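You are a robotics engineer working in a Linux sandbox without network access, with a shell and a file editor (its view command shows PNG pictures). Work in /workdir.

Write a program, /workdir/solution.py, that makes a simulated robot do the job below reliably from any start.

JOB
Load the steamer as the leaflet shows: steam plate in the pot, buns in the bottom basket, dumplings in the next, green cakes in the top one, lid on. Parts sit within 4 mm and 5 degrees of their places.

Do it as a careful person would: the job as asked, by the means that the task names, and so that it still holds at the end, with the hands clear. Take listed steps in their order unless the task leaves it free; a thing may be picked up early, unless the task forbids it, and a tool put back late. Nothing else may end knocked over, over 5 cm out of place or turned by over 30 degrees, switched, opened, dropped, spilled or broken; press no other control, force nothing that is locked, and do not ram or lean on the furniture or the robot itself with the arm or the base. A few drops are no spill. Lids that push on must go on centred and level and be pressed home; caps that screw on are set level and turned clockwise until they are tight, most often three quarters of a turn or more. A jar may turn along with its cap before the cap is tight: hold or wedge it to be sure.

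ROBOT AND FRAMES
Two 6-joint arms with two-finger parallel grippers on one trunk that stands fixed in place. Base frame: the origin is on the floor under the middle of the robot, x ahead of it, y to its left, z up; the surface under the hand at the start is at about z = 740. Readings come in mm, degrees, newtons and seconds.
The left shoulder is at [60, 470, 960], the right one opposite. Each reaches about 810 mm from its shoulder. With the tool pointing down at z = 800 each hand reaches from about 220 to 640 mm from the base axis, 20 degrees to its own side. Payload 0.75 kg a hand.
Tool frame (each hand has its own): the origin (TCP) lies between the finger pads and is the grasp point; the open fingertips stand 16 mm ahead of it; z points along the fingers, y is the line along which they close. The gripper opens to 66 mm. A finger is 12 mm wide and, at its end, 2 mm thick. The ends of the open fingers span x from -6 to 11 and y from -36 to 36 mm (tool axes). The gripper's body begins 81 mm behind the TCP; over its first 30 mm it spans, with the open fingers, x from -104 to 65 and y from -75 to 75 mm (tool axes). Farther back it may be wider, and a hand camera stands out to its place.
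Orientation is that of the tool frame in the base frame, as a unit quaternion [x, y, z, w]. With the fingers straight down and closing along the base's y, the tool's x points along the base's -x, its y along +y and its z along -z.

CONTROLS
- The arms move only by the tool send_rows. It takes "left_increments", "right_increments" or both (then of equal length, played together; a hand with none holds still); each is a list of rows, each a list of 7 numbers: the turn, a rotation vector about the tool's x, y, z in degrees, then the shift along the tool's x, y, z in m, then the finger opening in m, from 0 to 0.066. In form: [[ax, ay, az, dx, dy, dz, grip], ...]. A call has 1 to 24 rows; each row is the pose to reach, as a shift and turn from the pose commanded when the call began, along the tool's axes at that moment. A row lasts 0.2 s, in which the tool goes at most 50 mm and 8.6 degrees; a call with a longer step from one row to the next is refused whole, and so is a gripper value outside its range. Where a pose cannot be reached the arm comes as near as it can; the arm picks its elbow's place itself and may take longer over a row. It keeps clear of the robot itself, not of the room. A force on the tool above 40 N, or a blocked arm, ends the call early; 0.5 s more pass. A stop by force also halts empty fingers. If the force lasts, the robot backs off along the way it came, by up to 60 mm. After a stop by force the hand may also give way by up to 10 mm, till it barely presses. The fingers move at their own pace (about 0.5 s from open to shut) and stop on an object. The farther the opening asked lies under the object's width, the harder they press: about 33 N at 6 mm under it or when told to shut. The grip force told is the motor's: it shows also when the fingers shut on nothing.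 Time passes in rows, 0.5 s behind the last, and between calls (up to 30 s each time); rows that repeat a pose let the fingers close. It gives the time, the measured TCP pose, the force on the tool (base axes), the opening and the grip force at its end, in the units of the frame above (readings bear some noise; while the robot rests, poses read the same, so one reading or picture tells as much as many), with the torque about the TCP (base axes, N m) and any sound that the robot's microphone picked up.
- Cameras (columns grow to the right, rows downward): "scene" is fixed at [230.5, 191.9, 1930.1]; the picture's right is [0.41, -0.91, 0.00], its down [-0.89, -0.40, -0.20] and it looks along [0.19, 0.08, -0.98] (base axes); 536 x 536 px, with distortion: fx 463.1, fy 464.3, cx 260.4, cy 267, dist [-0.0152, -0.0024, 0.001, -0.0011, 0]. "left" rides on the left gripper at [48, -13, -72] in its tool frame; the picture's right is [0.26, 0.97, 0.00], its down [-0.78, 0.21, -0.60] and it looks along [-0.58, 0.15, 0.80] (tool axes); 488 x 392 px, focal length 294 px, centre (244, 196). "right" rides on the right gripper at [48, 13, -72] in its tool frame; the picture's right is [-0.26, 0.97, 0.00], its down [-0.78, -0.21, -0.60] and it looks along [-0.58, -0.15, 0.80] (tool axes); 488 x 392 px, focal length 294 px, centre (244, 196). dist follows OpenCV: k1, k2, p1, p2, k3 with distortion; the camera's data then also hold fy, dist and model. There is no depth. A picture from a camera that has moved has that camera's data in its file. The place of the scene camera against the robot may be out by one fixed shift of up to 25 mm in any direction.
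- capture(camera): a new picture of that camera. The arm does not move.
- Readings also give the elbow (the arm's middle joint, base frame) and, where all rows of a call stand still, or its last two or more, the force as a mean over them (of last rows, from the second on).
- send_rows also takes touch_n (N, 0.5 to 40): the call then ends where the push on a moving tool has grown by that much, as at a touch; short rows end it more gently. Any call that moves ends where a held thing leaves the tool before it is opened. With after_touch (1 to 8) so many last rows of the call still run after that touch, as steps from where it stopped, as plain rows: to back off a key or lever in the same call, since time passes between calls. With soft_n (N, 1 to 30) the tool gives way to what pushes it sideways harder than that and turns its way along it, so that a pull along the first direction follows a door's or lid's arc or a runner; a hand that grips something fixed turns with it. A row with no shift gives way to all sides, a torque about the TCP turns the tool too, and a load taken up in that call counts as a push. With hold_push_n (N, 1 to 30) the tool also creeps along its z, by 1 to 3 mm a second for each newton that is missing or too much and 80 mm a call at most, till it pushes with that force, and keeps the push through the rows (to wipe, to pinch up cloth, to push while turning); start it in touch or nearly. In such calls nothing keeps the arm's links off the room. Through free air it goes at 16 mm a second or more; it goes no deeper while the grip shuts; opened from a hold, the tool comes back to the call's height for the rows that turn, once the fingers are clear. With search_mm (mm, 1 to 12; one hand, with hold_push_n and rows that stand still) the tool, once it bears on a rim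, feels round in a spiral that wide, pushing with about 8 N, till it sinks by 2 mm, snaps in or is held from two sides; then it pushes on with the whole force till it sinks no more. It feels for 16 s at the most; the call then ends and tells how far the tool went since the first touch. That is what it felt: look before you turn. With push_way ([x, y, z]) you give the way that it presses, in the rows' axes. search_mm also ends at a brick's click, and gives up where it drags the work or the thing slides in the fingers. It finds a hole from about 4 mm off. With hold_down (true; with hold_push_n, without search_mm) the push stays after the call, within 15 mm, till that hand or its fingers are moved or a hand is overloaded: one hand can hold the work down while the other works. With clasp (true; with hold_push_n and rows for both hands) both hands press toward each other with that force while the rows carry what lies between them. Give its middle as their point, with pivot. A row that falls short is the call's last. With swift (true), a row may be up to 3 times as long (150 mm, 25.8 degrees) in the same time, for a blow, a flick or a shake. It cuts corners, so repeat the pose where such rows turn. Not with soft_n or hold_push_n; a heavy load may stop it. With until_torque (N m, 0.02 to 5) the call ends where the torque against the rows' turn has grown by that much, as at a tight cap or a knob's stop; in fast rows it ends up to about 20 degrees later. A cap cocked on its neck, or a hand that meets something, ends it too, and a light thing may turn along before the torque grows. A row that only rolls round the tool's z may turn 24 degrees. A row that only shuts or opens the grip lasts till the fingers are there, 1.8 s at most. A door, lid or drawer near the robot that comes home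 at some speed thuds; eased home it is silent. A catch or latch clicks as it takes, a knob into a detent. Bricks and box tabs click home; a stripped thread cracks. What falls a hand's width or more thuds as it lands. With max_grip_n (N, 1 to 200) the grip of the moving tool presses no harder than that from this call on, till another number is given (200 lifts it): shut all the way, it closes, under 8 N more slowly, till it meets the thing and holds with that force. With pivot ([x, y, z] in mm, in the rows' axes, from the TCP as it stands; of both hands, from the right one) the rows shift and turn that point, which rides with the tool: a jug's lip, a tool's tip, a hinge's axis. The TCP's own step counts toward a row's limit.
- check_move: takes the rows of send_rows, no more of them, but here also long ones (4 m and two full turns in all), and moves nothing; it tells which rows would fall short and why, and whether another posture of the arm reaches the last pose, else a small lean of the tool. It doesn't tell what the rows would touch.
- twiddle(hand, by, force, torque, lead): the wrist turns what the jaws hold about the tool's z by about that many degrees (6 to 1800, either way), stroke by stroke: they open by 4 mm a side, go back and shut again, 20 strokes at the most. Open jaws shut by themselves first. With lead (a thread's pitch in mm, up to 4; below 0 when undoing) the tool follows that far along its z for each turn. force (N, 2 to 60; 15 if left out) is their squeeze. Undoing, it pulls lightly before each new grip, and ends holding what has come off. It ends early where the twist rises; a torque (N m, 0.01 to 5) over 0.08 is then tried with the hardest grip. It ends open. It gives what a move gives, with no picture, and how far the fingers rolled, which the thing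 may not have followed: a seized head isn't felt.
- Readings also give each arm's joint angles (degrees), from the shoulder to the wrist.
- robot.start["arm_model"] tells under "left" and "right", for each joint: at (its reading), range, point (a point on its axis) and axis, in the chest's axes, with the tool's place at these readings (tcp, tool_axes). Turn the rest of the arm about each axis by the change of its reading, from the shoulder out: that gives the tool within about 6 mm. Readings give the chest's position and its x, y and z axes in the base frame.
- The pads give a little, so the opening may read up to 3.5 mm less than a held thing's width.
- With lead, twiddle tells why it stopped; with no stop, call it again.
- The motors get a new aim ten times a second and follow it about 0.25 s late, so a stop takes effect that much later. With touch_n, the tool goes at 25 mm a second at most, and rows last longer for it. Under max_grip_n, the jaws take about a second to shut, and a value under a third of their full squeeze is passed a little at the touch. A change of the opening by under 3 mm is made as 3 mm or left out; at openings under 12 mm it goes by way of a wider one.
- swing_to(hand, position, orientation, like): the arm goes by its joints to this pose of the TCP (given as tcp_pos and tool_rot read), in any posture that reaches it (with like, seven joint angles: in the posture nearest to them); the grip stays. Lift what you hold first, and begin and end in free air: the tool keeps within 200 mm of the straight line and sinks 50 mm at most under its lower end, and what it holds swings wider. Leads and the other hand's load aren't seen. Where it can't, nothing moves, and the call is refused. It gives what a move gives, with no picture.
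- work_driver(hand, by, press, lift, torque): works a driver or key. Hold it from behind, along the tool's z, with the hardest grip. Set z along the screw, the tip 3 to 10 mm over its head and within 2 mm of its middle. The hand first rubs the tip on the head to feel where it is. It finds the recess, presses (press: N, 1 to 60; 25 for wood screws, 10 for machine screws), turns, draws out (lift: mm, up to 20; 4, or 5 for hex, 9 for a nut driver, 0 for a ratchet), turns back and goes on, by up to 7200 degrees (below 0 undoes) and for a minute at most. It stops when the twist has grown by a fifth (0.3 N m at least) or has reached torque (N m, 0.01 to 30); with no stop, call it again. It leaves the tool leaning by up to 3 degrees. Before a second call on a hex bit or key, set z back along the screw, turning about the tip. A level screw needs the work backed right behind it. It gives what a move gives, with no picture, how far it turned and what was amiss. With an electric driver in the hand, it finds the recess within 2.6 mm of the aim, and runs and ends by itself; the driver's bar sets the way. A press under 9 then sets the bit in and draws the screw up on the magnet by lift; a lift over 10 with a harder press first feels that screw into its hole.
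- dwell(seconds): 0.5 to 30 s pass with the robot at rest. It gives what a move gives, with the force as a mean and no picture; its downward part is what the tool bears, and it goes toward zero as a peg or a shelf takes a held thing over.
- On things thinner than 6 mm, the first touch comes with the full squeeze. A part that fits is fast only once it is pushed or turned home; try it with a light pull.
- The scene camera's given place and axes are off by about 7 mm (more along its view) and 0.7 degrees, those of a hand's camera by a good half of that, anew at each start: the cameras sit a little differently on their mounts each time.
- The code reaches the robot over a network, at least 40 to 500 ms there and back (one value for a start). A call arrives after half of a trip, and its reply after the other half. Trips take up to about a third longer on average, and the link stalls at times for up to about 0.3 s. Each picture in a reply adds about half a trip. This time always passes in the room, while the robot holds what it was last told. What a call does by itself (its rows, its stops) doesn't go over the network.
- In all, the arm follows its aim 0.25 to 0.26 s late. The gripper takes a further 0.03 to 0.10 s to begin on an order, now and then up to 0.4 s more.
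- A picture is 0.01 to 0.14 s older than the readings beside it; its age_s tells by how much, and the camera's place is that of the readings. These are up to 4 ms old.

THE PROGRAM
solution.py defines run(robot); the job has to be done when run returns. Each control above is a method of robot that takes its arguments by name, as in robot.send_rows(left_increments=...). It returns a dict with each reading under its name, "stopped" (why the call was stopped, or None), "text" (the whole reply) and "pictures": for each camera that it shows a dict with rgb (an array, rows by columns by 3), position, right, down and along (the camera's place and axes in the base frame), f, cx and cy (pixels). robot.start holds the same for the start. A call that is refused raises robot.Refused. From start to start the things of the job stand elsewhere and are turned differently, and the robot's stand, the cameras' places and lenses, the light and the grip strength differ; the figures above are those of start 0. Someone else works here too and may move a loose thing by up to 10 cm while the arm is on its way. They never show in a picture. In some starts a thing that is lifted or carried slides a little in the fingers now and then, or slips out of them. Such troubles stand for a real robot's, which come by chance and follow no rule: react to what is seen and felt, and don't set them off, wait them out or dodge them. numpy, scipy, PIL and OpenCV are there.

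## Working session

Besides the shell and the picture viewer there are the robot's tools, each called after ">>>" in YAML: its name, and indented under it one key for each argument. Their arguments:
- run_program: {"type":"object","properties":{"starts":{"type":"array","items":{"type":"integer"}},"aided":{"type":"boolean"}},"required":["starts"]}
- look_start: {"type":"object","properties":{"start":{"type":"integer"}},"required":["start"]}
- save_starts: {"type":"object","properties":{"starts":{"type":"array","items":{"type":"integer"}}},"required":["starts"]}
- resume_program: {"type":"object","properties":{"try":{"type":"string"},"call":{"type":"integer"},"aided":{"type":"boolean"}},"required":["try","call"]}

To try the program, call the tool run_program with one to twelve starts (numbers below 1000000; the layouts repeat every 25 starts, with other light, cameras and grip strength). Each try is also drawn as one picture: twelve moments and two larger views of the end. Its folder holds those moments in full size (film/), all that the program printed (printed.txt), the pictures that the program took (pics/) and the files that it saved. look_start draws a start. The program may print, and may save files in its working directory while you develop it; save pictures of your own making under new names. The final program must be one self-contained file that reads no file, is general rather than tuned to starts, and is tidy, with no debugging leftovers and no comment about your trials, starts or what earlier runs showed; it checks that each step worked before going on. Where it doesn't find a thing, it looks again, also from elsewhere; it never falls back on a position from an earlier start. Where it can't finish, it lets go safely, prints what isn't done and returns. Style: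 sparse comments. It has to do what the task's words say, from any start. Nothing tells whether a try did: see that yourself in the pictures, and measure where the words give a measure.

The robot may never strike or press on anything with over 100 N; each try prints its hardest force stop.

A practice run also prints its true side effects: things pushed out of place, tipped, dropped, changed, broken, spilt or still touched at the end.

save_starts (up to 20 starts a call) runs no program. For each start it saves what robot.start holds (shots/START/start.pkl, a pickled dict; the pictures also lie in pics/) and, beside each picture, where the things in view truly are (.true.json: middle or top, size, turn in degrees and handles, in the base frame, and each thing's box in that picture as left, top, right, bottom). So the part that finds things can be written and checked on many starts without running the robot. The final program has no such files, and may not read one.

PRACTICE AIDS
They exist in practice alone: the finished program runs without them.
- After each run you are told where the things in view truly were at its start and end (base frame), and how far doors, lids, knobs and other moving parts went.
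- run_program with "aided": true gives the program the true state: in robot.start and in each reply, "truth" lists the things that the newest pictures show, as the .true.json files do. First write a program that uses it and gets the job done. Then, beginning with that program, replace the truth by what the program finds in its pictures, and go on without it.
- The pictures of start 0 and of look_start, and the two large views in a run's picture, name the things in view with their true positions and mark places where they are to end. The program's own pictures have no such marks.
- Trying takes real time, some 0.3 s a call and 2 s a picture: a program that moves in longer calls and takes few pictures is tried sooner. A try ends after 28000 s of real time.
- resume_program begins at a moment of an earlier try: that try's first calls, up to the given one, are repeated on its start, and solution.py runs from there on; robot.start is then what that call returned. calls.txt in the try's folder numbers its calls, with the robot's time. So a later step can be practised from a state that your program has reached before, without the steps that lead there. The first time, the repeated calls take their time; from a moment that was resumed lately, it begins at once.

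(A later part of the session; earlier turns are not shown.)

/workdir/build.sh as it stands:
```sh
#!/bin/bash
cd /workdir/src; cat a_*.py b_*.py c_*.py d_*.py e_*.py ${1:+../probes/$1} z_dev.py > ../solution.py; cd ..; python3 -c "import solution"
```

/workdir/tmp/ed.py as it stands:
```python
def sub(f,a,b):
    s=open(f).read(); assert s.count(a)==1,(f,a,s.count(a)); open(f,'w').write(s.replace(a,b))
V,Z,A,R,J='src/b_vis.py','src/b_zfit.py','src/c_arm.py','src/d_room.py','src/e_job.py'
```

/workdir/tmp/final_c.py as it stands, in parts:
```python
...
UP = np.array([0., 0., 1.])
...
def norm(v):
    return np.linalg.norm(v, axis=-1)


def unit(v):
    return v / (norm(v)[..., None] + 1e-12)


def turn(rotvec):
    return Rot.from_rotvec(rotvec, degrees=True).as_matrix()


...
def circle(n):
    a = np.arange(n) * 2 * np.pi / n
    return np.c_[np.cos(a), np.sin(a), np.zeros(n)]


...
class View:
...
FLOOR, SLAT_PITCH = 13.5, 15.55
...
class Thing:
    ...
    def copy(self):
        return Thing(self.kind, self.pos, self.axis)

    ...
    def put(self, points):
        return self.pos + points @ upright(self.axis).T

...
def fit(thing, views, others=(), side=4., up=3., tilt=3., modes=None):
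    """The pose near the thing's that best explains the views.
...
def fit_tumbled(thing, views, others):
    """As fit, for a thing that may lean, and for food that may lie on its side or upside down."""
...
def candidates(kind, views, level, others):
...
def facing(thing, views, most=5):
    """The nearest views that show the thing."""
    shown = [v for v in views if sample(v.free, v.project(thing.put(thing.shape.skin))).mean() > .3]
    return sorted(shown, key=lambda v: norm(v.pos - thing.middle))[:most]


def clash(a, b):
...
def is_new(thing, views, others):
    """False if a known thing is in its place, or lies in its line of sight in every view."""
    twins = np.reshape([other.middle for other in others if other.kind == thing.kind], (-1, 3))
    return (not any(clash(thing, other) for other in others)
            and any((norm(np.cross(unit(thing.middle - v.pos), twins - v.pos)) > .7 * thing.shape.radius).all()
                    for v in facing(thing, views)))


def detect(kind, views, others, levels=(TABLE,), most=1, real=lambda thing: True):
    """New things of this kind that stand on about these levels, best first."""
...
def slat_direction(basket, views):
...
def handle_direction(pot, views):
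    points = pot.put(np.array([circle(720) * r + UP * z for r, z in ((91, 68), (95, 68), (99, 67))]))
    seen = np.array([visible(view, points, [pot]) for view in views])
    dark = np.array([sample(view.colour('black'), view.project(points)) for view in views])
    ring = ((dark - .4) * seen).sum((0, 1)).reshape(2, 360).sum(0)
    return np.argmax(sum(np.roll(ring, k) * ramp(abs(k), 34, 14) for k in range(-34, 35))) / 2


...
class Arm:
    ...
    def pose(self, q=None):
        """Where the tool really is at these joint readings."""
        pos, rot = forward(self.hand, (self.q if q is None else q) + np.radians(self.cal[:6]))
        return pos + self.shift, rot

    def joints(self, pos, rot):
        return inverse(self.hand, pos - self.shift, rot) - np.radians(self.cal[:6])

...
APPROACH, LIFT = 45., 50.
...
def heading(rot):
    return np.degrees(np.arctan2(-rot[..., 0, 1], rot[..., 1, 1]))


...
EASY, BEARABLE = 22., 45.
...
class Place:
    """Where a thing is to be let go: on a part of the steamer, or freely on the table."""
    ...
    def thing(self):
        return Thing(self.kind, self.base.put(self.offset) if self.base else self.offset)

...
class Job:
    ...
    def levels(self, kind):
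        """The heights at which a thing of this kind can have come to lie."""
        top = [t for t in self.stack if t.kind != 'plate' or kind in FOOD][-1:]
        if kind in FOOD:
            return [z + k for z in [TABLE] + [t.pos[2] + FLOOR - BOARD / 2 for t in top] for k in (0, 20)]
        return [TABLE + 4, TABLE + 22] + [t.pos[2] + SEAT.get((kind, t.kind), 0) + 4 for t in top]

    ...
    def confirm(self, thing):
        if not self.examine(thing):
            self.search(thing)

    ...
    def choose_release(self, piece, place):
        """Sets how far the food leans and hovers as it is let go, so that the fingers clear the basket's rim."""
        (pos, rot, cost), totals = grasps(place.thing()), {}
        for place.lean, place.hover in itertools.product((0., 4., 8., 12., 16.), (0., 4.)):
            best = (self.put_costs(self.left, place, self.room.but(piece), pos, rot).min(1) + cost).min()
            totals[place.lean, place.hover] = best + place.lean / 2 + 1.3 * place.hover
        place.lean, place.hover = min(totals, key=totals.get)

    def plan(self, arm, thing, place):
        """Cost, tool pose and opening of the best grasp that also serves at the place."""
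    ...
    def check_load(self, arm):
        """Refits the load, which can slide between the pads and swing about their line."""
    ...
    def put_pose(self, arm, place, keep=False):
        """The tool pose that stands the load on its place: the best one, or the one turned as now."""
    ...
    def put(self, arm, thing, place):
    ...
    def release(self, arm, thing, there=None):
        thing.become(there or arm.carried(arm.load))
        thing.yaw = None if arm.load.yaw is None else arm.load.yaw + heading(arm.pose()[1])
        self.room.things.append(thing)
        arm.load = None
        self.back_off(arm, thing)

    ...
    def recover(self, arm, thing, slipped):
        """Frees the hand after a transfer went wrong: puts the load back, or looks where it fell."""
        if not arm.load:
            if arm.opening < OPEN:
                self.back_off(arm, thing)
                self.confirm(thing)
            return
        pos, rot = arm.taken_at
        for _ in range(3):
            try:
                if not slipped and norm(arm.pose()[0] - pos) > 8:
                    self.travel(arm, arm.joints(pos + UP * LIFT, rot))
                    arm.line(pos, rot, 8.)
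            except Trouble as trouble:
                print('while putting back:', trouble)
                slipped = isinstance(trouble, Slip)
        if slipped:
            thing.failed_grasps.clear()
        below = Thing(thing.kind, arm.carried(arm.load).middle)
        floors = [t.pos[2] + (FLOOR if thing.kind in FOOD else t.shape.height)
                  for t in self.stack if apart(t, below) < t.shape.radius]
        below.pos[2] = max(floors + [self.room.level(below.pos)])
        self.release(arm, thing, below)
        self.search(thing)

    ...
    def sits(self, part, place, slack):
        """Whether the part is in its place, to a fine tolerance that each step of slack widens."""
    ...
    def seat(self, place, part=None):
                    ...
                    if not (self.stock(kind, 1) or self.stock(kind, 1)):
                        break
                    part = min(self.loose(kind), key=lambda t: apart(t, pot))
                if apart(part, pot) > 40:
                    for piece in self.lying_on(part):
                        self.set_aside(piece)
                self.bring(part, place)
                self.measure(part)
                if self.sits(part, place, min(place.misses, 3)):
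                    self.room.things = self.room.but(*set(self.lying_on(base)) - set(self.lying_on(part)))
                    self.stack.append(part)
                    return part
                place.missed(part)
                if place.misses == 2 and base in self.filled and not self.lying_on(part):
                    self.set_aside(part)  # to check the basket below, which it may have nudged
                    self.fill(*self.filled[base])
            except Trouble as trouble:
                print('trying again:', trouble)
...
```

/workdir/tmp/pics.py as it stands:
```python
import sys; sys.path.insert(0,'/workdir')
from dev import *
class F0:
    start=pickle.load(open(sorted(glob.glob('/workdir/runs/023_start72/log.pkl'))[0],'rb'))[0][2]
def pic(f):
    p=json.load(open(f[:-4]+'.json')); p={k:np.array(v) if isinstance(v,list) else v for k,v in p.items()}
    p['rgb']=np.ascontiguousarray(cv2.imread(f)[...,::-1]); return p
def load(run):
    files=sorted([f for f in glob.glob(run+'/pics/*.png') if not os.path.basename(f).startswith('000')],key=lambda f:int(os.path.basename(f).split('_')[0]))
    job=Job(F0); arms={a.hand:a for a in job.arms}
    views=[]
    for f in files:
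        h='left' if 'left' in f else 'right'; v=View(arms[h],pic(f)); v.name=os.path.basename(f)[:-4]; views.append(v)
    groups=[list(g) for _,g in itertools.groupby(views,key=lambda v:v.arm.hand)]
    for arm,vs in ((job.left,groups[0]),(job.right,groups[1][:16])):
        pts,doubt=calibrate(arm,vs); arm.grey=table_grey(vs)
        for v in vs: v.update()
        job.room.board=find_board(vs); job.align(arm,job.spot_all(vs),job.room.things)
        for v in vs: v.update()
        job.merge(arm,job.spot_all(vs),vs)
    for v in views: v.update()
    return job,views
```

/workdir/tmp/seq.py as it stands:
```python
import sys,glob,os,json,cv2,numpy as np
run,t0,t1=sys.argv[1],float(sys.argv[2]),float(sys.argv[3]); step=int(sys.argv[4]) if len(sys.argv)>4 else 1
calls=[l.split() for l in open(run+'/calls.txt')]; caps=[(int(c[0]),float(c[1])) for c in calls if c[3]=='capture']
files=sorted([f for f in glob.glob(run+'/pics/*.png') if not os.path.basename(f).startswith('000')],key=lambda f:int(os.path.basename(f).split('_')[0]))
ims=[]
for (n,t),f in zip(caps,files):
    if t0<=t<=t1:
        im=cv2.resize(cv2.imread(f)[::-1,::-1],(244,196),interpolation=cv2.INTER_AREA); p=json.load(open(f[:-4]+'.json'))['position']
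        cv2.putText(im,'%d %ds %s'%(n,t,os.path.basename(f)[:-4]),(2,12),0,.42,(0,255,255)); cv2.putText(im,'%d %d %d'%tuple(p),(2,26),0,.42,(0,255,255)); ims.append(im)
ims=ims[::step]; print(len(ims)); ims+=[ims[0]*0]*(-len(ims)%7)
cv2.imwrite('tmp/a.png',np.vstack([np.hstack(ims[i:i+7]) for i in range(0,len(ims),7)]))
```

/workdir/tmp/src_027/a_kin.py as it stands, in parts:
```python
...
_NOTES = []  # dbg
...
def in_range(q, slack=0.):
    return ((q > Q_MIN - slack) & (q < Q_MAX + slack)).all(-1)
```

View /workdir/tmp/a.png

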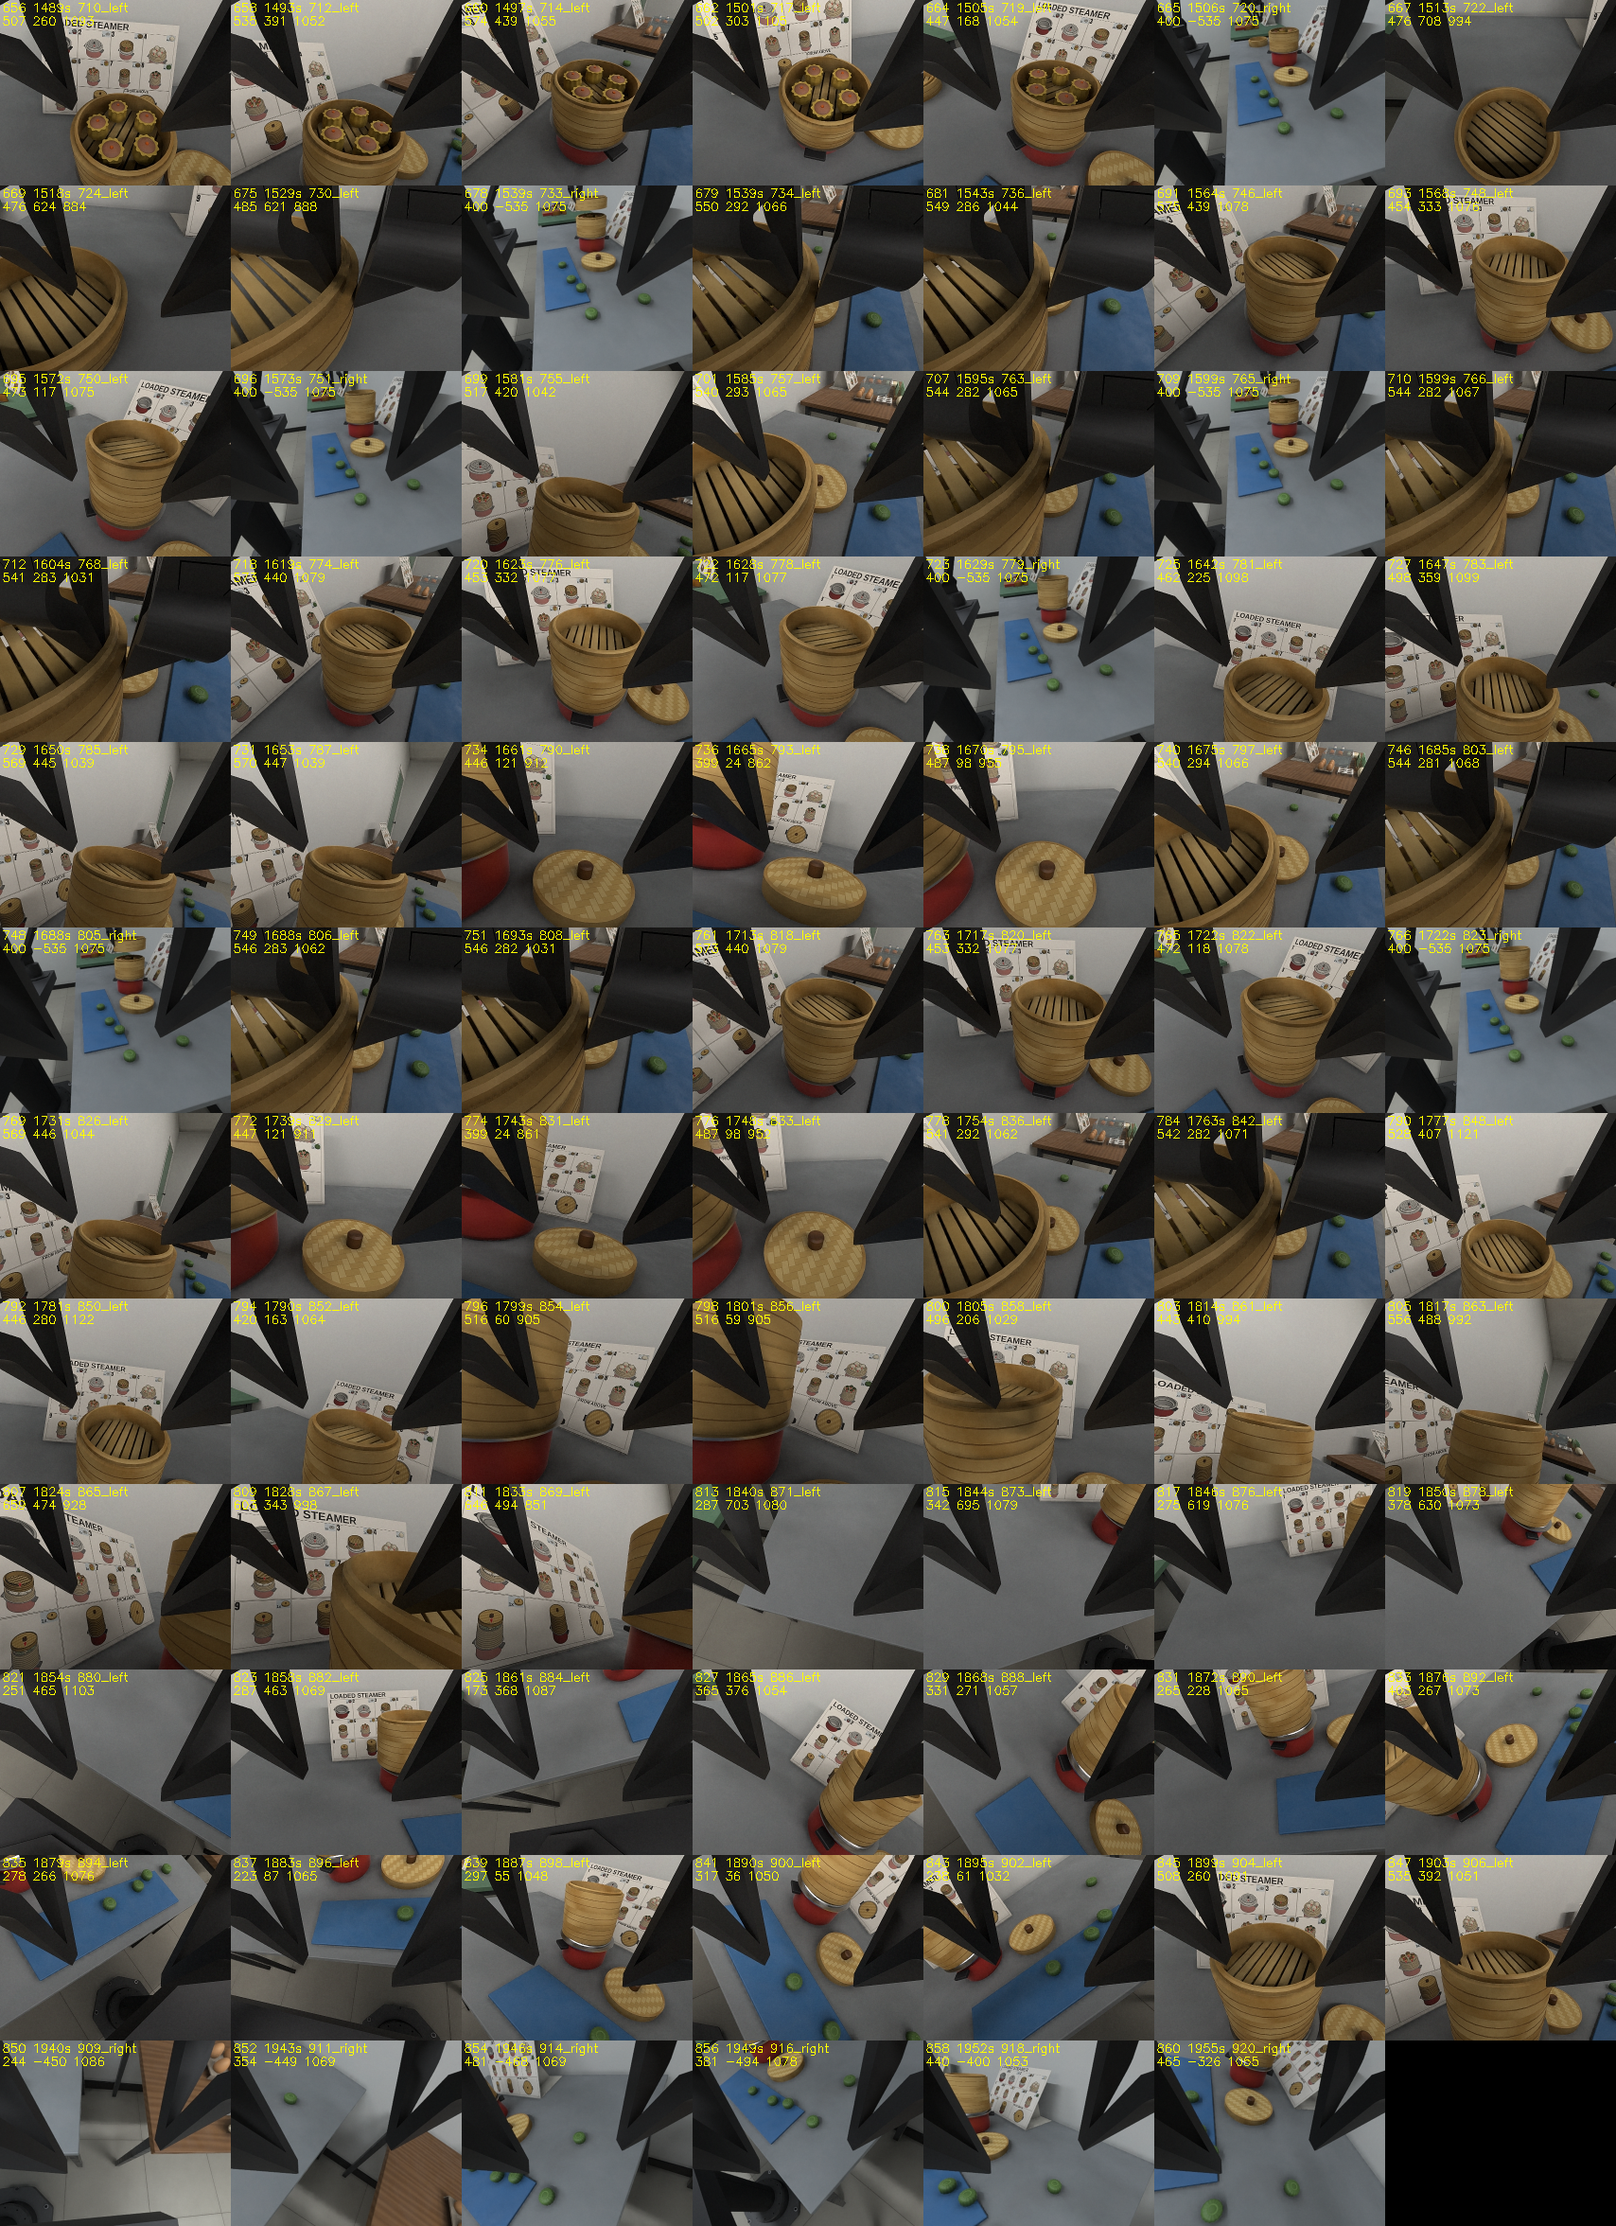

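```bash
cd /workdir; cat > tmp/m9.py <<'EOF'
import sys; sys.path.insert(0,'/workdir/tmp')
from pics import *
job,views=load('runs/027_start108'); V={int(v.name.split('_')[0]):v for v in views}
pickle.dump([(a.cal,a.shift,a.grey) for a in job.arms],open('tmp/c108.pkl','wb'))
print([ (t.kind,t.pos.round()) for t in job.room.things if t.kind in('pot','basket')], job.left.cal)
pot=Thing('pot',[638,240,740])
vs=[V[i] for i in (714,717,719)]
b2=Thing('basket',pot.pos+UP*135); b1=Thing('basket',pot.pos+UP*90)
pot=max((fit(Thing('pot',pot.pos+[x,y,0]),vs,[b1,b2],7,2,1) for x in (-10,0,10) for y in (-10,0,10)),key=worth); print('pot',pot.pos,pot.axis,pot.match,pot.points)
b1=Thing('basket',pot.put(UP*90)); b2=fit(Thing('basket',pot.put(UP*135)),vs,[pot,b1],3,3,1.5); print('b2',b2.pos-pot.pos,57.3*b2.axis[:2],b2.match,slat_direction(b2,vs),handle_direction(pot,vs[1:2]))
for ids in ((746,748,750),(774,776,778),(818,820,822)):
    vs=[V[i] for i in ids]; t=Thing('basket',pot.put(UP*180))
    p=max((fit(pot,vs,[b1,b2,t],s,.3,.02) for s in (2.,7.)),key=worth)
    t=fit(t,vs,[pot,b1,b2],3,3,1.5); print('pot',p.pos-pot.pos,round(p.match,2),p.points,'top',t.pos-p.pos,57.3*t.axis[:2],round(t.match,2),t.points,slat_direction(t,vs),handle_direction(p,vs[1:2]))
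vs=[V[i] for i in (848,850,852)]; t=fit_tumbled(t,vs,[pot,b1,b2]); print('after',t.pos-pot.pos,t.match,is_new(t,vs,[pot,b1,b2]))
print([(s,g.pos-pot.pos) for s,g in candidates('basket',vs,b2.pos[2]+49,[])])
EOF
python3 tmp/m9.py; python3 tmp/seq.py runs/027_start108 180 480
```

```text
[('pot', array([618., 239., 740.])), ('basket', array([642., 467., 742.])), ('basket', array([430., 438., 742.])), ('basket', array([568., 697., 744.]))] [ 0.    0.19 -0.46 -3.24 -0.82  3.42  2.18  1.1  -4.24 -0.19 -0.02  0.15]
pot [646.94 228.83 740.72] [ 0. -0.  1.] 0.8387538256546244 41
b2 [ -1.92   1.71 135.73] [-0.18 -0.29] 0.779474217178777 153.0 153.0
pot [-0.34  0.3  -0.01] 0.87 113 top [ -2.05   3.25 180.94] [-0.29 -0.32] 0.75 523 155.0 153.0
pot [-0.53  0.28 -0.05] 0.85 113 top [ -1.33   2.94 180.89] [-0.26 -0.3 ] 0.74 529 155.5 153.0
pot [-0.51  0.32 -0.01] 0.87 114 top [ -1.45   2.98 181.15] [-0.23 -0.26] 0.75 531 155.5 153.0
after [ -2.29   5.18 180.8 ] 0.7924312785195421 False
[(np.float64(0.6262207038787553), array([ -7.94,   8.17, 184.73]))]
45
```

View /workdir/tmp/a.png

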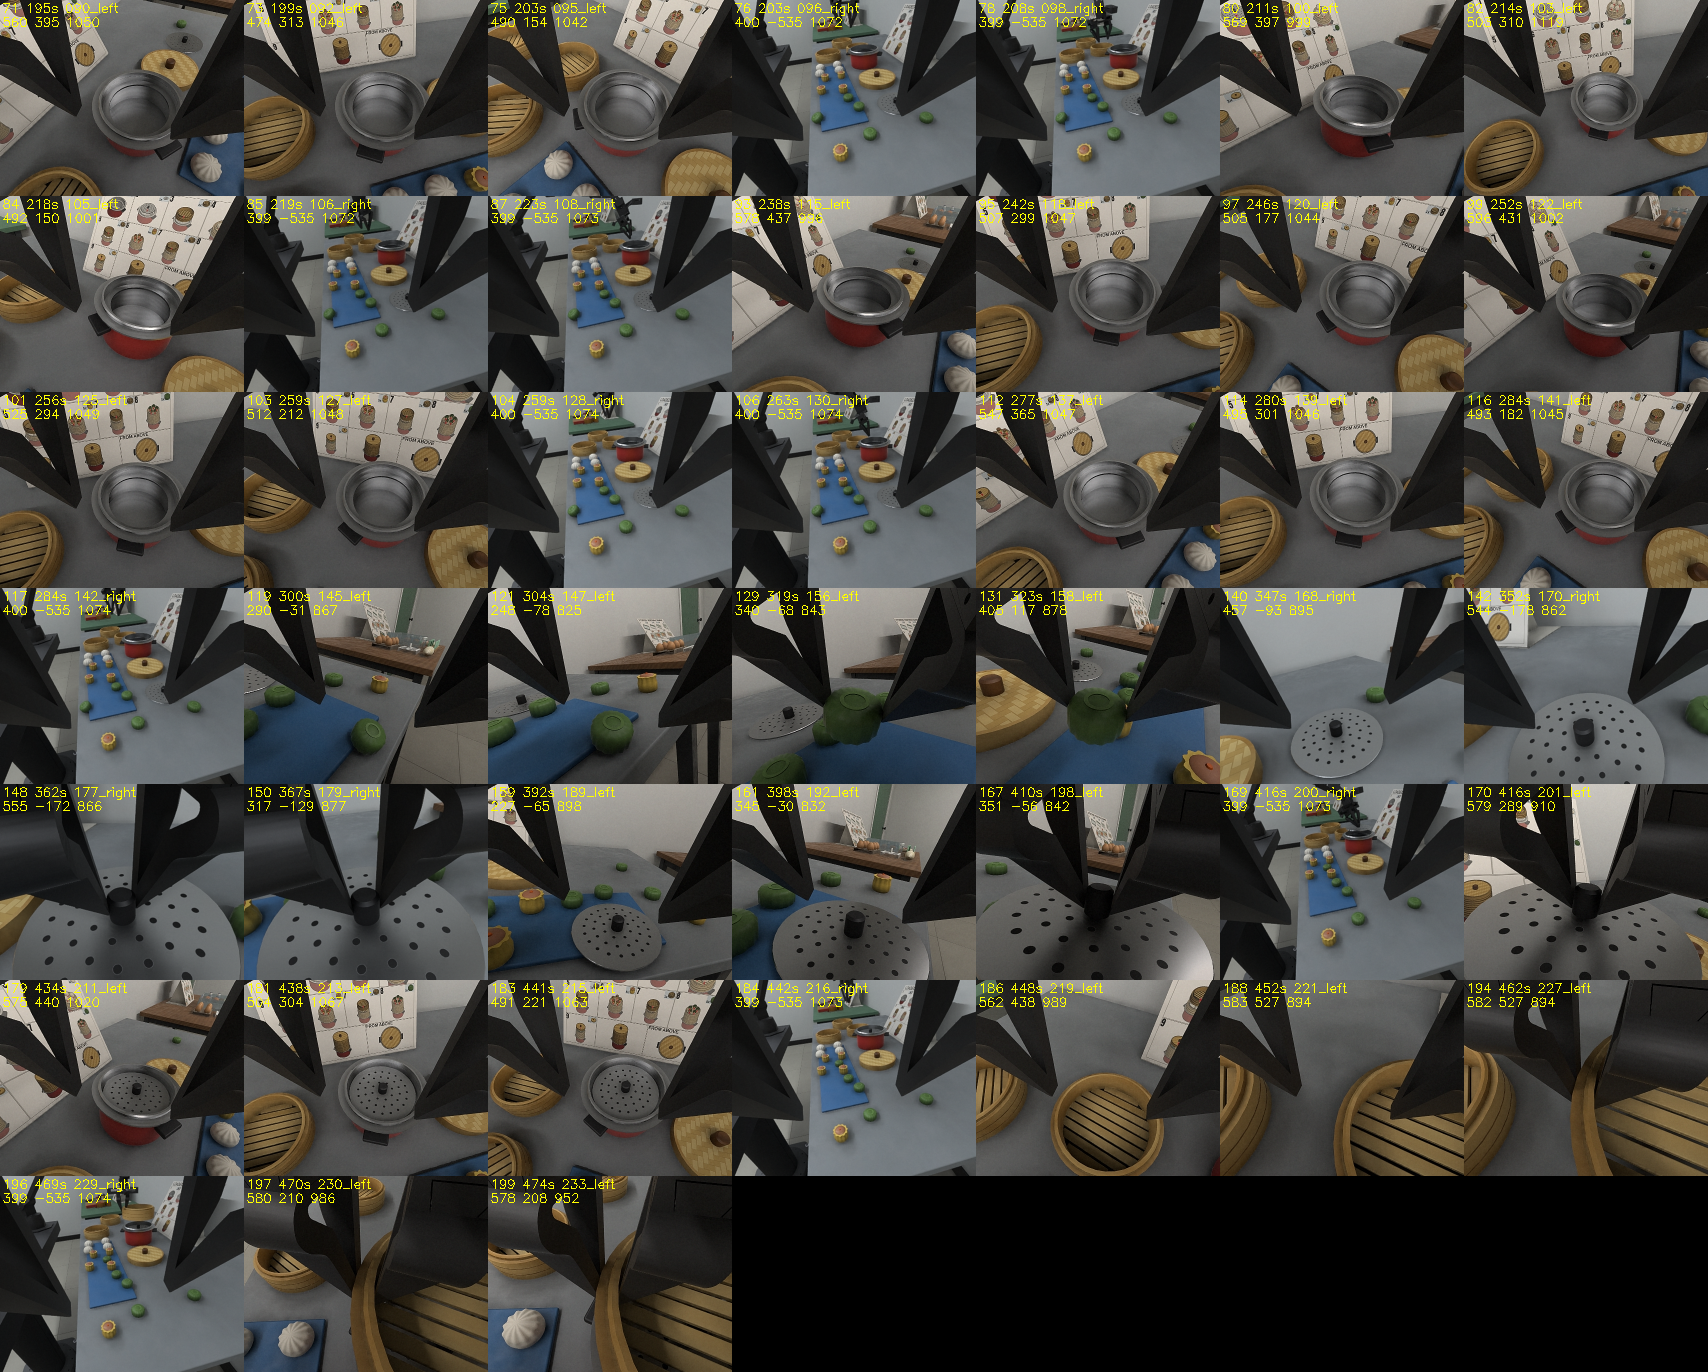

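```bash
cd /workdir; cat > tmp/e29.py <<'EOF'
from ed import *
sub(Z,'''    return (not any(clash(thing, other) for other in others)
            and any((norm(np.cross(unit(thing.middle - v.pos), twins - v.pos)) > .7 * thing.shape.radius).all()
                    for v in facing(thing, views)))
''','''    least = min(.7 * thing.shape.radius, 18)
    return (not any(clash(thing, other) for other in others)
            and any((norm(np.cross(unit(thing.middle - v.pos), twins - v.pos)) > least).all()
                    for v in facing(thing, views)))
''')
sub(J,'''        if slipped:
            thing.failed_grasps.clear()
''','''        if slipped:
            thing.failed_grasps.clear()
        elif norm(arm.pose()[0] - pos) <= 8:
            self.release(arm, thing)
            return self.confirm(thing)
''')
sub(J,'''                if self.sits(part, place, min(place.misses, 3)):
''','''                effort = self.plan(self.left, part, place)[0] / EASY  # of setting it once more
                if self.sits(part, place, min(place.misses + effort, 4)):
''')
EOF
PYTHONPATH=tmp python3 tmp/e29.py; ./build.sh; cat > tmp/m10.py <<'EOF'
import sys; sys.path.insert(0,'/workdir/tmp')
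from pics import *
job,views=load('runs/027_start108'); V={int(v.name.split('_')[0]):v for v in views}
pot=Thing('pot',[646.9,228.8,740.7]); b1=Thing('basket',pot.put(UP*90)); b2=Thing('basket',pot.pos+[-1.9,1.7,135.7]); job.stack=[pot,b1,b2]
for name,ids in (('on',(848,850)),('on',(848,850,852)),('on sweep',[i for i in V if 871<=i<=906]),('off',(710,712)),('off',(714,717,719))):
    vs=[V[i] for i in ids]; print(name,[(t.pos-pot.pos,round(t.match,2)) for t in detect('basket',vs,job.stack,job.levels('basket'),1)])
job.room.things=job.stack[:]; t=Thing('basket',pot.pos+[-1,3,181]); t.yaw=155.; job.room.things.append(t)
pl=Place('basket',UP*45,b2); pl.yaw=153.; print('effort',job.plan(job.left,t,pl)[0])
job.stack.append(t); lid=Thing('lid',[500,20,740]); job.room.things.append(lid); print('lid',job.plan(job.left,lid,Place('lid',UP*45,t))[0])
c=Thing('cake',[400,150,748]); job.room.things.append(c)
for w in circle(5)@turn(UP*(-27+36)).T:
    p=Place('cake',w*44+UP*FLOOR,t); job.choose_release(c,p); print('cake',p.lean,p.hover,job.plan(job.left,c,p)[0])
EOF
python3 tmp/m10.py; grep -h 'plan left \(plate\|lid\|basket\)' runs/026_start*/notes.txt | awk '{print $4,$NF}' | sort -k1,1 -k2,2n | awk '{a[$1]=a[$1]" "int($2)} END{for(k in a)print k,a[k]}'
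```

```text
on [(array([ -2.24,   5.38, 181.  ]), 0.82)]
on [(array([ -2.33,   5.25, 180.88]), 0.79)]
on sweep [(array([ 11.47,  15.84, 184.93]), 0.75)]
off [(array([124.69, -70.62,  13.38]), 0.85)]
off [(array([182.73, -14.52,  16.83]), 0.59)]
effort 7.602875080312949
lid 8.970408159050363
cake 0.0 0.0 9.372266482084543
cake 0.0 4.0 29.401417144040817
cake 8.0 4.0 20.167332436329044
cake 16.0 4.0 22.342693431947847
cake 0.0 0.0 10.010673489221734
basket  1 1 1 1 1 1 1 1 1 1 1 1 1 1 1 1 1 1 1 1 1 2 2 2 2 2 2 2 2 2 2 2 2 2 7 7 8 11 11 11 11 11 12 12 12 13
lid  0 4 4 4 4 4 5 5 5 6 6 6 7 7 7 7 7 7 7 7 7 7
plate  0 0 6 6 8 8
```

```bash
cd /workdir; cat > tmp/m11.py <<'EOF'
import cv2,numpy as np
ims=[cv2.imread('runs/027_start108/pics/%d_left.png'%i)[::-1,::-1] for i in (797,803,836,842)]
cv2.imwrite('tmp/a.png',np.vstack([np.hstack(ims[:2]),np.hstack(ims[2:])]))
EOF
python3 tmp/m11.py; sed -n '/^class Room/,/^GRIPS/p' src/d_room.py | sed -n '/def gaps/,$p'
```

```text
    def gaps(self, points, radii, things):
        """For each set of balls, its distance to each obstacle."""
        x, z = points[..., 0], points[..., 2]
        gaps = [z - self.level(points) + np.where(radii > 0, -10, 4),
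                box(x - PLATFORM[0], z - PLATFORM[1]), self.off_leaflet(points) - 8]
        gaps = list((np.array(gaps) - radii).min(2))
        for thing in things:
            close = norm(points - thing.middle) - radii < np.hypot(thing.shape.radius, thing.shape.height / 2) + 45
            if close.any():
                near = np.full((len(thing.shape.solids),) + close.shape, 45.)
                near[:, close] = thing.distances(points[close]) - np.broadcast_to(radii, close.shape)[close]
                gaps.extend(near.min(2))
                if thing.kind == 'pot':
                    handles = box(norm((points - thing.pos)[..., :2]) - 102, abs(z - thing.pos[2] - 70) - 5)
                    gaps.append((handles - radii).min(1) + 2)
        return np.array(gaps)

    def rate(self, arm, pos, rot, ways, width, things, margin=0., load=None):
        """Cost of tool poses, each with the straight ways into it: infinite where out of reach."""
        shape, ways = pos.shape[:-1], [np.broadcast_to(w, pos.shape).reshape(-1, 3) for w in ways]
        pos, rot = pos.reshape(-1, 3), rot.reshape(-1, 3, 3)
        q = np.array([arm.joints(pos + way, rot) for way in [0] + ways])
        ok, cost = in_range(q).all(0), np.full(len(pos), np.inf)
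        if ok.any():
            q = q[:, ok]
            swept = [q[0]] + [q[0] + (end - q[0]) * k for end in q[1:] for k in (.4, 1)]
            gaps = self.gaps(*body(arm, np.vstack(swept), width, load), things)
            gaps = gaps.reshape(len(gaps), len(swept), -1).min(1) - margin
            d = np.degrees(q)
            cost[ok] = (10 * np.exp(-np.maximum(gaps, -30) / 3).sum(0)
                        + (1.5 * ramp(d[..., 2], 45, 29) + 3 * ramp(d[..., 4], 35, 12)
                           + (d[..., 3] / 80) ** 2 + (d[..., 5] / 130) ** 2).max(0))
        return cost.reshape(shape)

    def route(self, arm, goal, things):
        """Joint waypoints to the goal that keep the hand and its load clear."""
        def stations(q):
            pos, rot = arm.pose(q)
            inward = unit((shoulder(arm.hand) - pos) * [1, 1, 0])
            ways = [0 * UP] + [turn(UP * angle) @ inward * back for back in (50, 110, 180) for angle in (0, 50, -50)]
            spots = np.array([pos + UP * up + way for up in (0, 40, 80, 130, 190, 260) for way in ways])
            near = arm.joints(spots[1:], rot)
            return np.vstack([q, near[in_range(near)]])

        def length(a, b):
            return np.hypot(norm(arm.pose(a)[0] - arm.pose(b)[0]), 80 * norm(a - b))

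        def clearance(path):
            return self.gaps(*body(arm, path, max(arm.width, arm.opening), arm.load), things).min(0)

        @functools.lru_cache(None)
        def shortfall(a, b):
            path = np.linspace(nodes[a], nodes[b], int(length(nodes[a], nodes[b]) / 15) + 2)
            wanted = np.minimum(ends[0] + .25 * length(path, arm.q), ends[1] + .25 * length(path, goal))
            return max((np.minimum(wanted - 3, 24) - clearance(path)).max(), 0) if len(path) > 2 else 0.

        ends = clearance(np.array([arm.q, goal]))
        outs, ins = stations(arm.q), stations(goal)
        nodes, best = np.vstack([outs, ins]), (np.inf, np.inf, None)
        total = length(outs, arm.q)[:, None] + length(outs[:, None], ins) + length(ins, goal)
        for i, j in zip(*np.unravel_index(np.argsort(total, axis=None), total.shape)):
            lack, legs = 0., [(0, i), (len(outs) + j, len(outs)), (i, len(outs) + j)]
            for leg in legs:
                if total[i, j] + 60 * lack < best[0]:
                    lack = max(lack, shortfall(*leg))
            if total[i, j] + 60 * lack < best[0]:
                best = total[i, j] + 60 * lack, lack, (legs[0], legs[2], legs[1])
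        dbg('   route', best[2], float(best[1]), ends, shortfall.cache_info().misses)
        if best[1] > 15:
            raise Trouble('no clear way for the %s arm' % arm.hand)
        return np.vstack([np.linspace(nodes[a], nodes[b], 9)[1:] for a, b in best[2]])


def find_board(views):
    like, count = colour_map(views, 'blue', TABLE + BOARD)
    blue = cv2.morphologyEx(((like > .5) & (count > .5)).astype(np.uint8), cv2.MORPH_OPEN, np.ones((5, 5)))
    if blue.sum() < 1000:
        return None
    centre, size, angle = cv2.minAreaRect(GRID[blue > 0][:, :2].astype(np.float32))
    return np.array(centre), about(2, np.radians(angle))[:2, :2], np.array(size) / 2 + CELL / 2


def find_leaflet(points, pot):
    rel = points - pot.pos
    points = points[(rel[:, 2] > 40) & (rel[:, 0] > 110) & (rel[:, 0] < 420) & (abs(rel[:, 1]) < 320)]
    if len(points) < 12:
        return None
    middle = np.median(points, axis=0)
    rel = points - middle
    a, b, c = least_squares(lambda v: np.r_[rel[:, 0] - rel[:, 1:] @ v[:2] - v[2], 20 * v[:2]], [0, .5, 0],
                            loss='cauchy', f_scale=4).x
    normal = unit(np.array([-1, a, b]))
    return normal, normal @ (middle + [c, 0, 0]), np.mean(np.percentile(points[:, 1], [5, 95]))


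# ---------------------------------------------------------------- grasps

PINCH = np.array([3., 0., 9.])
# Radius and height of the spot that is pinched, its width, the force.
GRIPS = {'plate': (0, 13.5, 17, 25), 'lid': (0, 35, 25, 30), 'basket': (76.5, 29, 12, 40),
```

View /workdir/tmp/a.png

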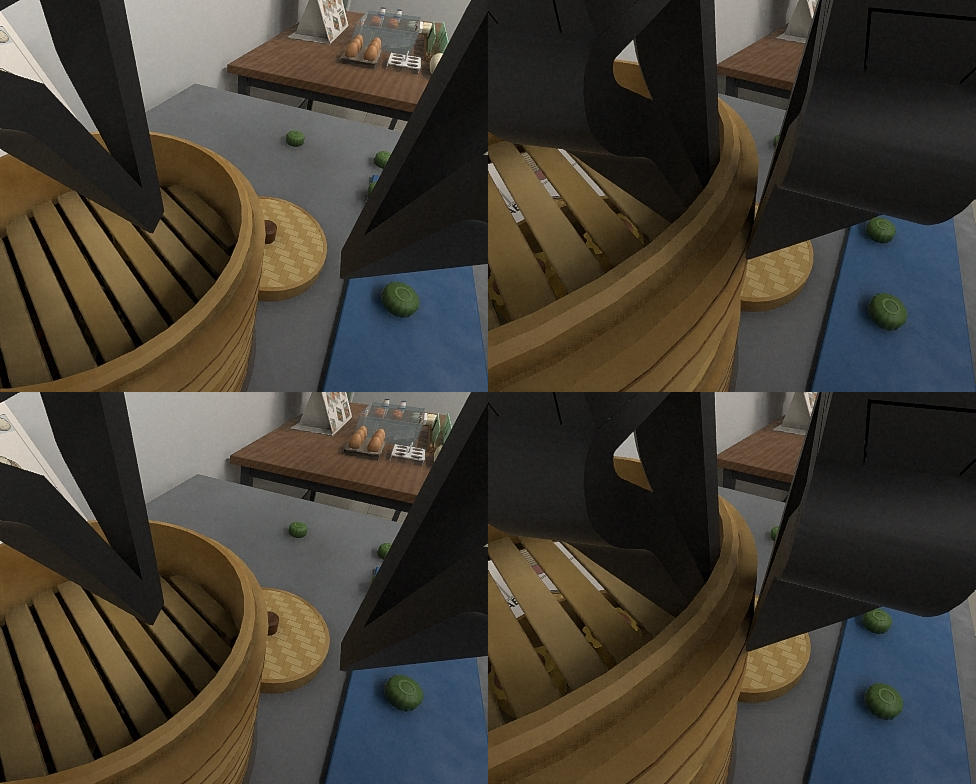

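```bash
cd /workdir; sed -n '778,791p' runs/027_start108/calls.txt | tr '\n' ';'; echo; cat > tmp/m12.py <<'EOF'
import sys; sys.path.insert(0,'/workdir/tmp')
from pics import *
job=Job(F0); arm=job.left
arm.cal,arm.shift,arm.grey=pickle.load(open('tmp/c108.pkl','rb'))[0]
pot=Thing('pot',[646.9,228.8,740.7]); b1=Thing('basket',pot.put(UP*90)); b2=Thing('basket',pot.pos+[-1.9,1.7,135.7]); job.room.things=[pot,b1,b2]
for i in (763,803,842):
    arm.width=10.4; v=View(arm,pic('runs/027_start108/pics/%d_left.png'%i)); arm.q=v.q; p,rot=arm.pose(); print('q',np.degrees(v.q),in_range(v.q))
    g=Thing('basket',pot.pos+[-1.5,3,181+50]); arm.grasp=Thing('basket',(g.pos-p)@rot,g.axis@rot); arm.load=arm.grasp.copy(); arm.load.yaw=155.5-heading(rot); arm.look=lambda:v
    job.check_load(arm); pl=Place('basket',UP*45+[.7,-.7,0],b2); pl.yaw=153.
    for n in (0,1,2):
        pl.nudge=np.array([.1,-.5,0])*n
        try: pos,r=job.put_pose(arm,pl); print(np.degrees(arm.joints(pos+UP*LIFT,r)))
        except Trouble as e: print(e)
print('\n'.join(_NOTES[-14:]))
EOF
python3 tmp/m12.py; grep -n 'def in_range' -B6 -A4 src/a_kin.py
```

```text
778 1754.0 s capture;779 1756.1 s send_rows;780 1758.5 s send_rows;781 1759.9 s send_rows;782 1761.1 s send_rows;783 1763.7 s send_rows;784 1763.8 s capture;785 1767.6 s send_rows;786 1770.6 s send_rows;787 1772.0 s send_rows;788 1775.0 s send_rows;789 1777.6 s send_rows;790 1777.7 s capture;791 1781.9 s send_rows;
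q [-22.9   45.21  31.29  -6.63  98.08  51.96] True
[-22.83  43.85  33.18  -6.87  96.79  54.76]
[-22.87  44.    32.91  -6.86  96.91  54.7 ]
[-22.92  44.14  32.64  -6.86  97.02  54.63]
q [-22.94  46.04  29.2   -6.84  99.35  51.38] True
[-22.97  44.38  32.24  -6.35  97.61  54.32]
[-23.01  44.53  31.96  -6.35  97.73  54.25]
[-23.06  44.68  31.67  -6.34  97.86  54.19]
q [-22.93  45.07  30.47  -6.75  99.13  51.94] True
[-23.02  43.73  33.14  -6.23  96.91  54.91]
[-23.06  43.88  32.87  -6.23  97.03  54.85]
[-23.1   44.02  32.6   -6.22  97.15  54.79]
104-    m = np.swapaxes(about(2, q1) @ about(1, q2 + e + bend), -1, -2) @ rot
105-    return np.stack([q1, q2, e + bend, np.arctan2(m[..., 1, 2], m[..., 0, 2]),
106-                     np.arccos(np.clip(m[..., 2, 2], -1, 1)),
107-                     np.arctan2(m[..., 2, 1], -m[..., 2, 0])], -1)
108-
109-
110:def in_range(q, slack=0.):
111-    return ((q > Q_MIN - slack) & (q < Q_MAX + slack)).all(-1)Traceback (most recent call last):
  File "/workdir/tmp/m12.py", line 14, in <module>
    print('\n'.join(_NOTES[-14:]))
                    ^^^^^^
NameError: name '_NOTES' is not defined
```

```bash
cd /workdir; grep -n 'Q_MIN\|Q_MAX' src/*.py | head; python3 - <<'EOF'
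import pickle,numpy as np
s=pickle.load(open('runs/026_start78/log.pkl','rb'))[0][2]
m=s['arm_model']['left']; print([j['range'] for j in (m['joints'] if 'joints' in m else m.values()) if isinstance(j,dict) and 'range' in j])
EOF
grep -n 'in_range' src/*.py | cut -c1-170
```

```text
src/a_kin.py:24:Q_MIN = np.radians([-120, -100, 29, -135, 12, -165])
src/a_kin.py:25:Q_MAX = np.radians([120, 67, 168, 135, 120, 165])
src/a_kin.py:111:    return ((q > Q_MIN - slack) & (q < Q_MAX + slack)).all(-1)
[]
src/a_kin.py:110:def in_range(q, slack=0.):
src/c_arm.py:115:        if not in_range(path[-1], np.radians(5)):
src/d_room.py:89:        ok, cost = in_range(q).all(0), np.full(len(pos), np.inf)
src/d_room.py:109:            return np.vstack([q, near[in_range(near)]])
src/e_job.py:137:            if in_range(q) and self.room.gaps(*body(arm, q[None], OPEN), self.room.things).min() > 25:
src/e_job.py:446:                if (in_range(path).all()
src/e_job.py:525:            if in_range(arm.joints(pos + way, rot), .08):
src/e_job.py:719:            if in_range(arm.joints(np.array([clear + UP * LIFT, touch + way]), rot), -.1).all():
```

```bash
cd /workdir; python3 - <<'EOF'
import pickle,numpy as np
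s=pickle.load(open('runs/026_start78/log.pkl','rb'))[0][2]
print(str(s['arm_model']['left'])[:900])
import glob
lo=[]
for f in sorted(glob.glob('runs/0*/log.pkl')):
    try: L=pickle.load(open(f,'rb'))
    except Exception: continue
    e=[(r['left_joint angles'][3],'out of reach' in r.get('text','')) for _,_,r in L if 'left_joint angles' in r]
    if e: lo.append((min(e),f[5:17],[round(a) for a,b in e if b][:3]))
print(sorted(lo)[:10])
EOF
sed -n 20,27p src/a_kin.py
```

```text
{'at': [50.92, 11.81, 0.0, 79.05, -0.03, 89.78, 50.83], 'range': [[-175.0, 175.0], [-104.0, 70.0], [0.0, 0.0], [2.0, 178.0], [-175.0, 175.0], [-105.0, 126.0], [-175.0, 175.0]], 'point': [[60.0, 470.0, -48.0], [60.0, 470.0, 0.0], [60.0, 470.0, 0.0], [135.5, 377.1, 281.5], [261.5, 221.8, 278.4], [324.5, 144.2, 276.9], [323.9, 145.2, 172.2]], 'axis': [[0.0, 0.0, -1.0], [0.7763, 0.6304, 0.0], [0.0, 0.0, 0.0], [0.7763, 0.6304, 0.0], [-0.6303, 0.7762, 0.0151], [0.7763, 0.6304, 0.0006], [0.0066, -0.0091, 0.9999]], 'slides': [False, False, False, False, False, False, False], 'tcp': [323.3, 146.0, 77.2], 'tool_axes': [[-1.0, 0.0008, 0.0058], [0.0008, 1.0, 0.0091], [-0.0058, 0.0091, -0.9999]]}
BOARD = 8.
OPEN = 66.
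SIDE = {'left': 1, 'right': -1}
UPPER_ARM, FOREARM, HAND = np.array([59.55, 0., 300.]), 300., 199.75
Q_MIN = np.radians([-120, -100, 29, -135, 12, -165])
Q_MAX = np.radians([120, 67, 168, 135, 120, 165])
FOCAL, CENTRE, SIZE = 293.9, np.array([243.5, 195.5]), (488, 392)
CAM_POS = {'left': np.array([48.2, -13.4, -72.]), 'right': np.array([48., 13.4, -72.2])}Traceback (most recent call last):
  File "<stdin>", line 9, in <module>
ValueError: too many values to unpack (expected 3)
```

```bash
cd /workdir; python3 - <<'EOF'
import pickle,numpy as np,glob
lo=[]
for f in sorted(glob.glob('runs/0*/log.pkl')):
    try:
        L=pickle.load(open(f,'rb'))
        e=[(r[h+'_joint angles'][3],'out of reach' in r.get('text','') and h+'_increments' in k) for _,k,r in L for h in ('left','right') if h+'_joint angles' in r]
    except Exception: continue
    if e: lo.append((min(e)[0],f[5:17],[round(a) for a,b in e if b][:3]))
print(sorted(lo)[:12]); print([l for l in lo if l[2]][:10])
EOF
```

```text
[(24.5, '021_start56/', []), (24.8, '014_start3/l', []), (25.2, '016_start10/', []), (25.3, '023_start78/', []), (25.4, '025_start103', []), (25.6, '021_start53/', []), (25.8, '018_start41/', []), (26.0, '015_start5/l', []), (26.1, '021_start55/', []), (26.2, '023_start80/', []), (26.8, '022_start67/', []), (26.9, '016_start16/', [])]
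[(37.3, '018_start47/', [125]), (45.1, '020_start1/l', [58, 58])]
```

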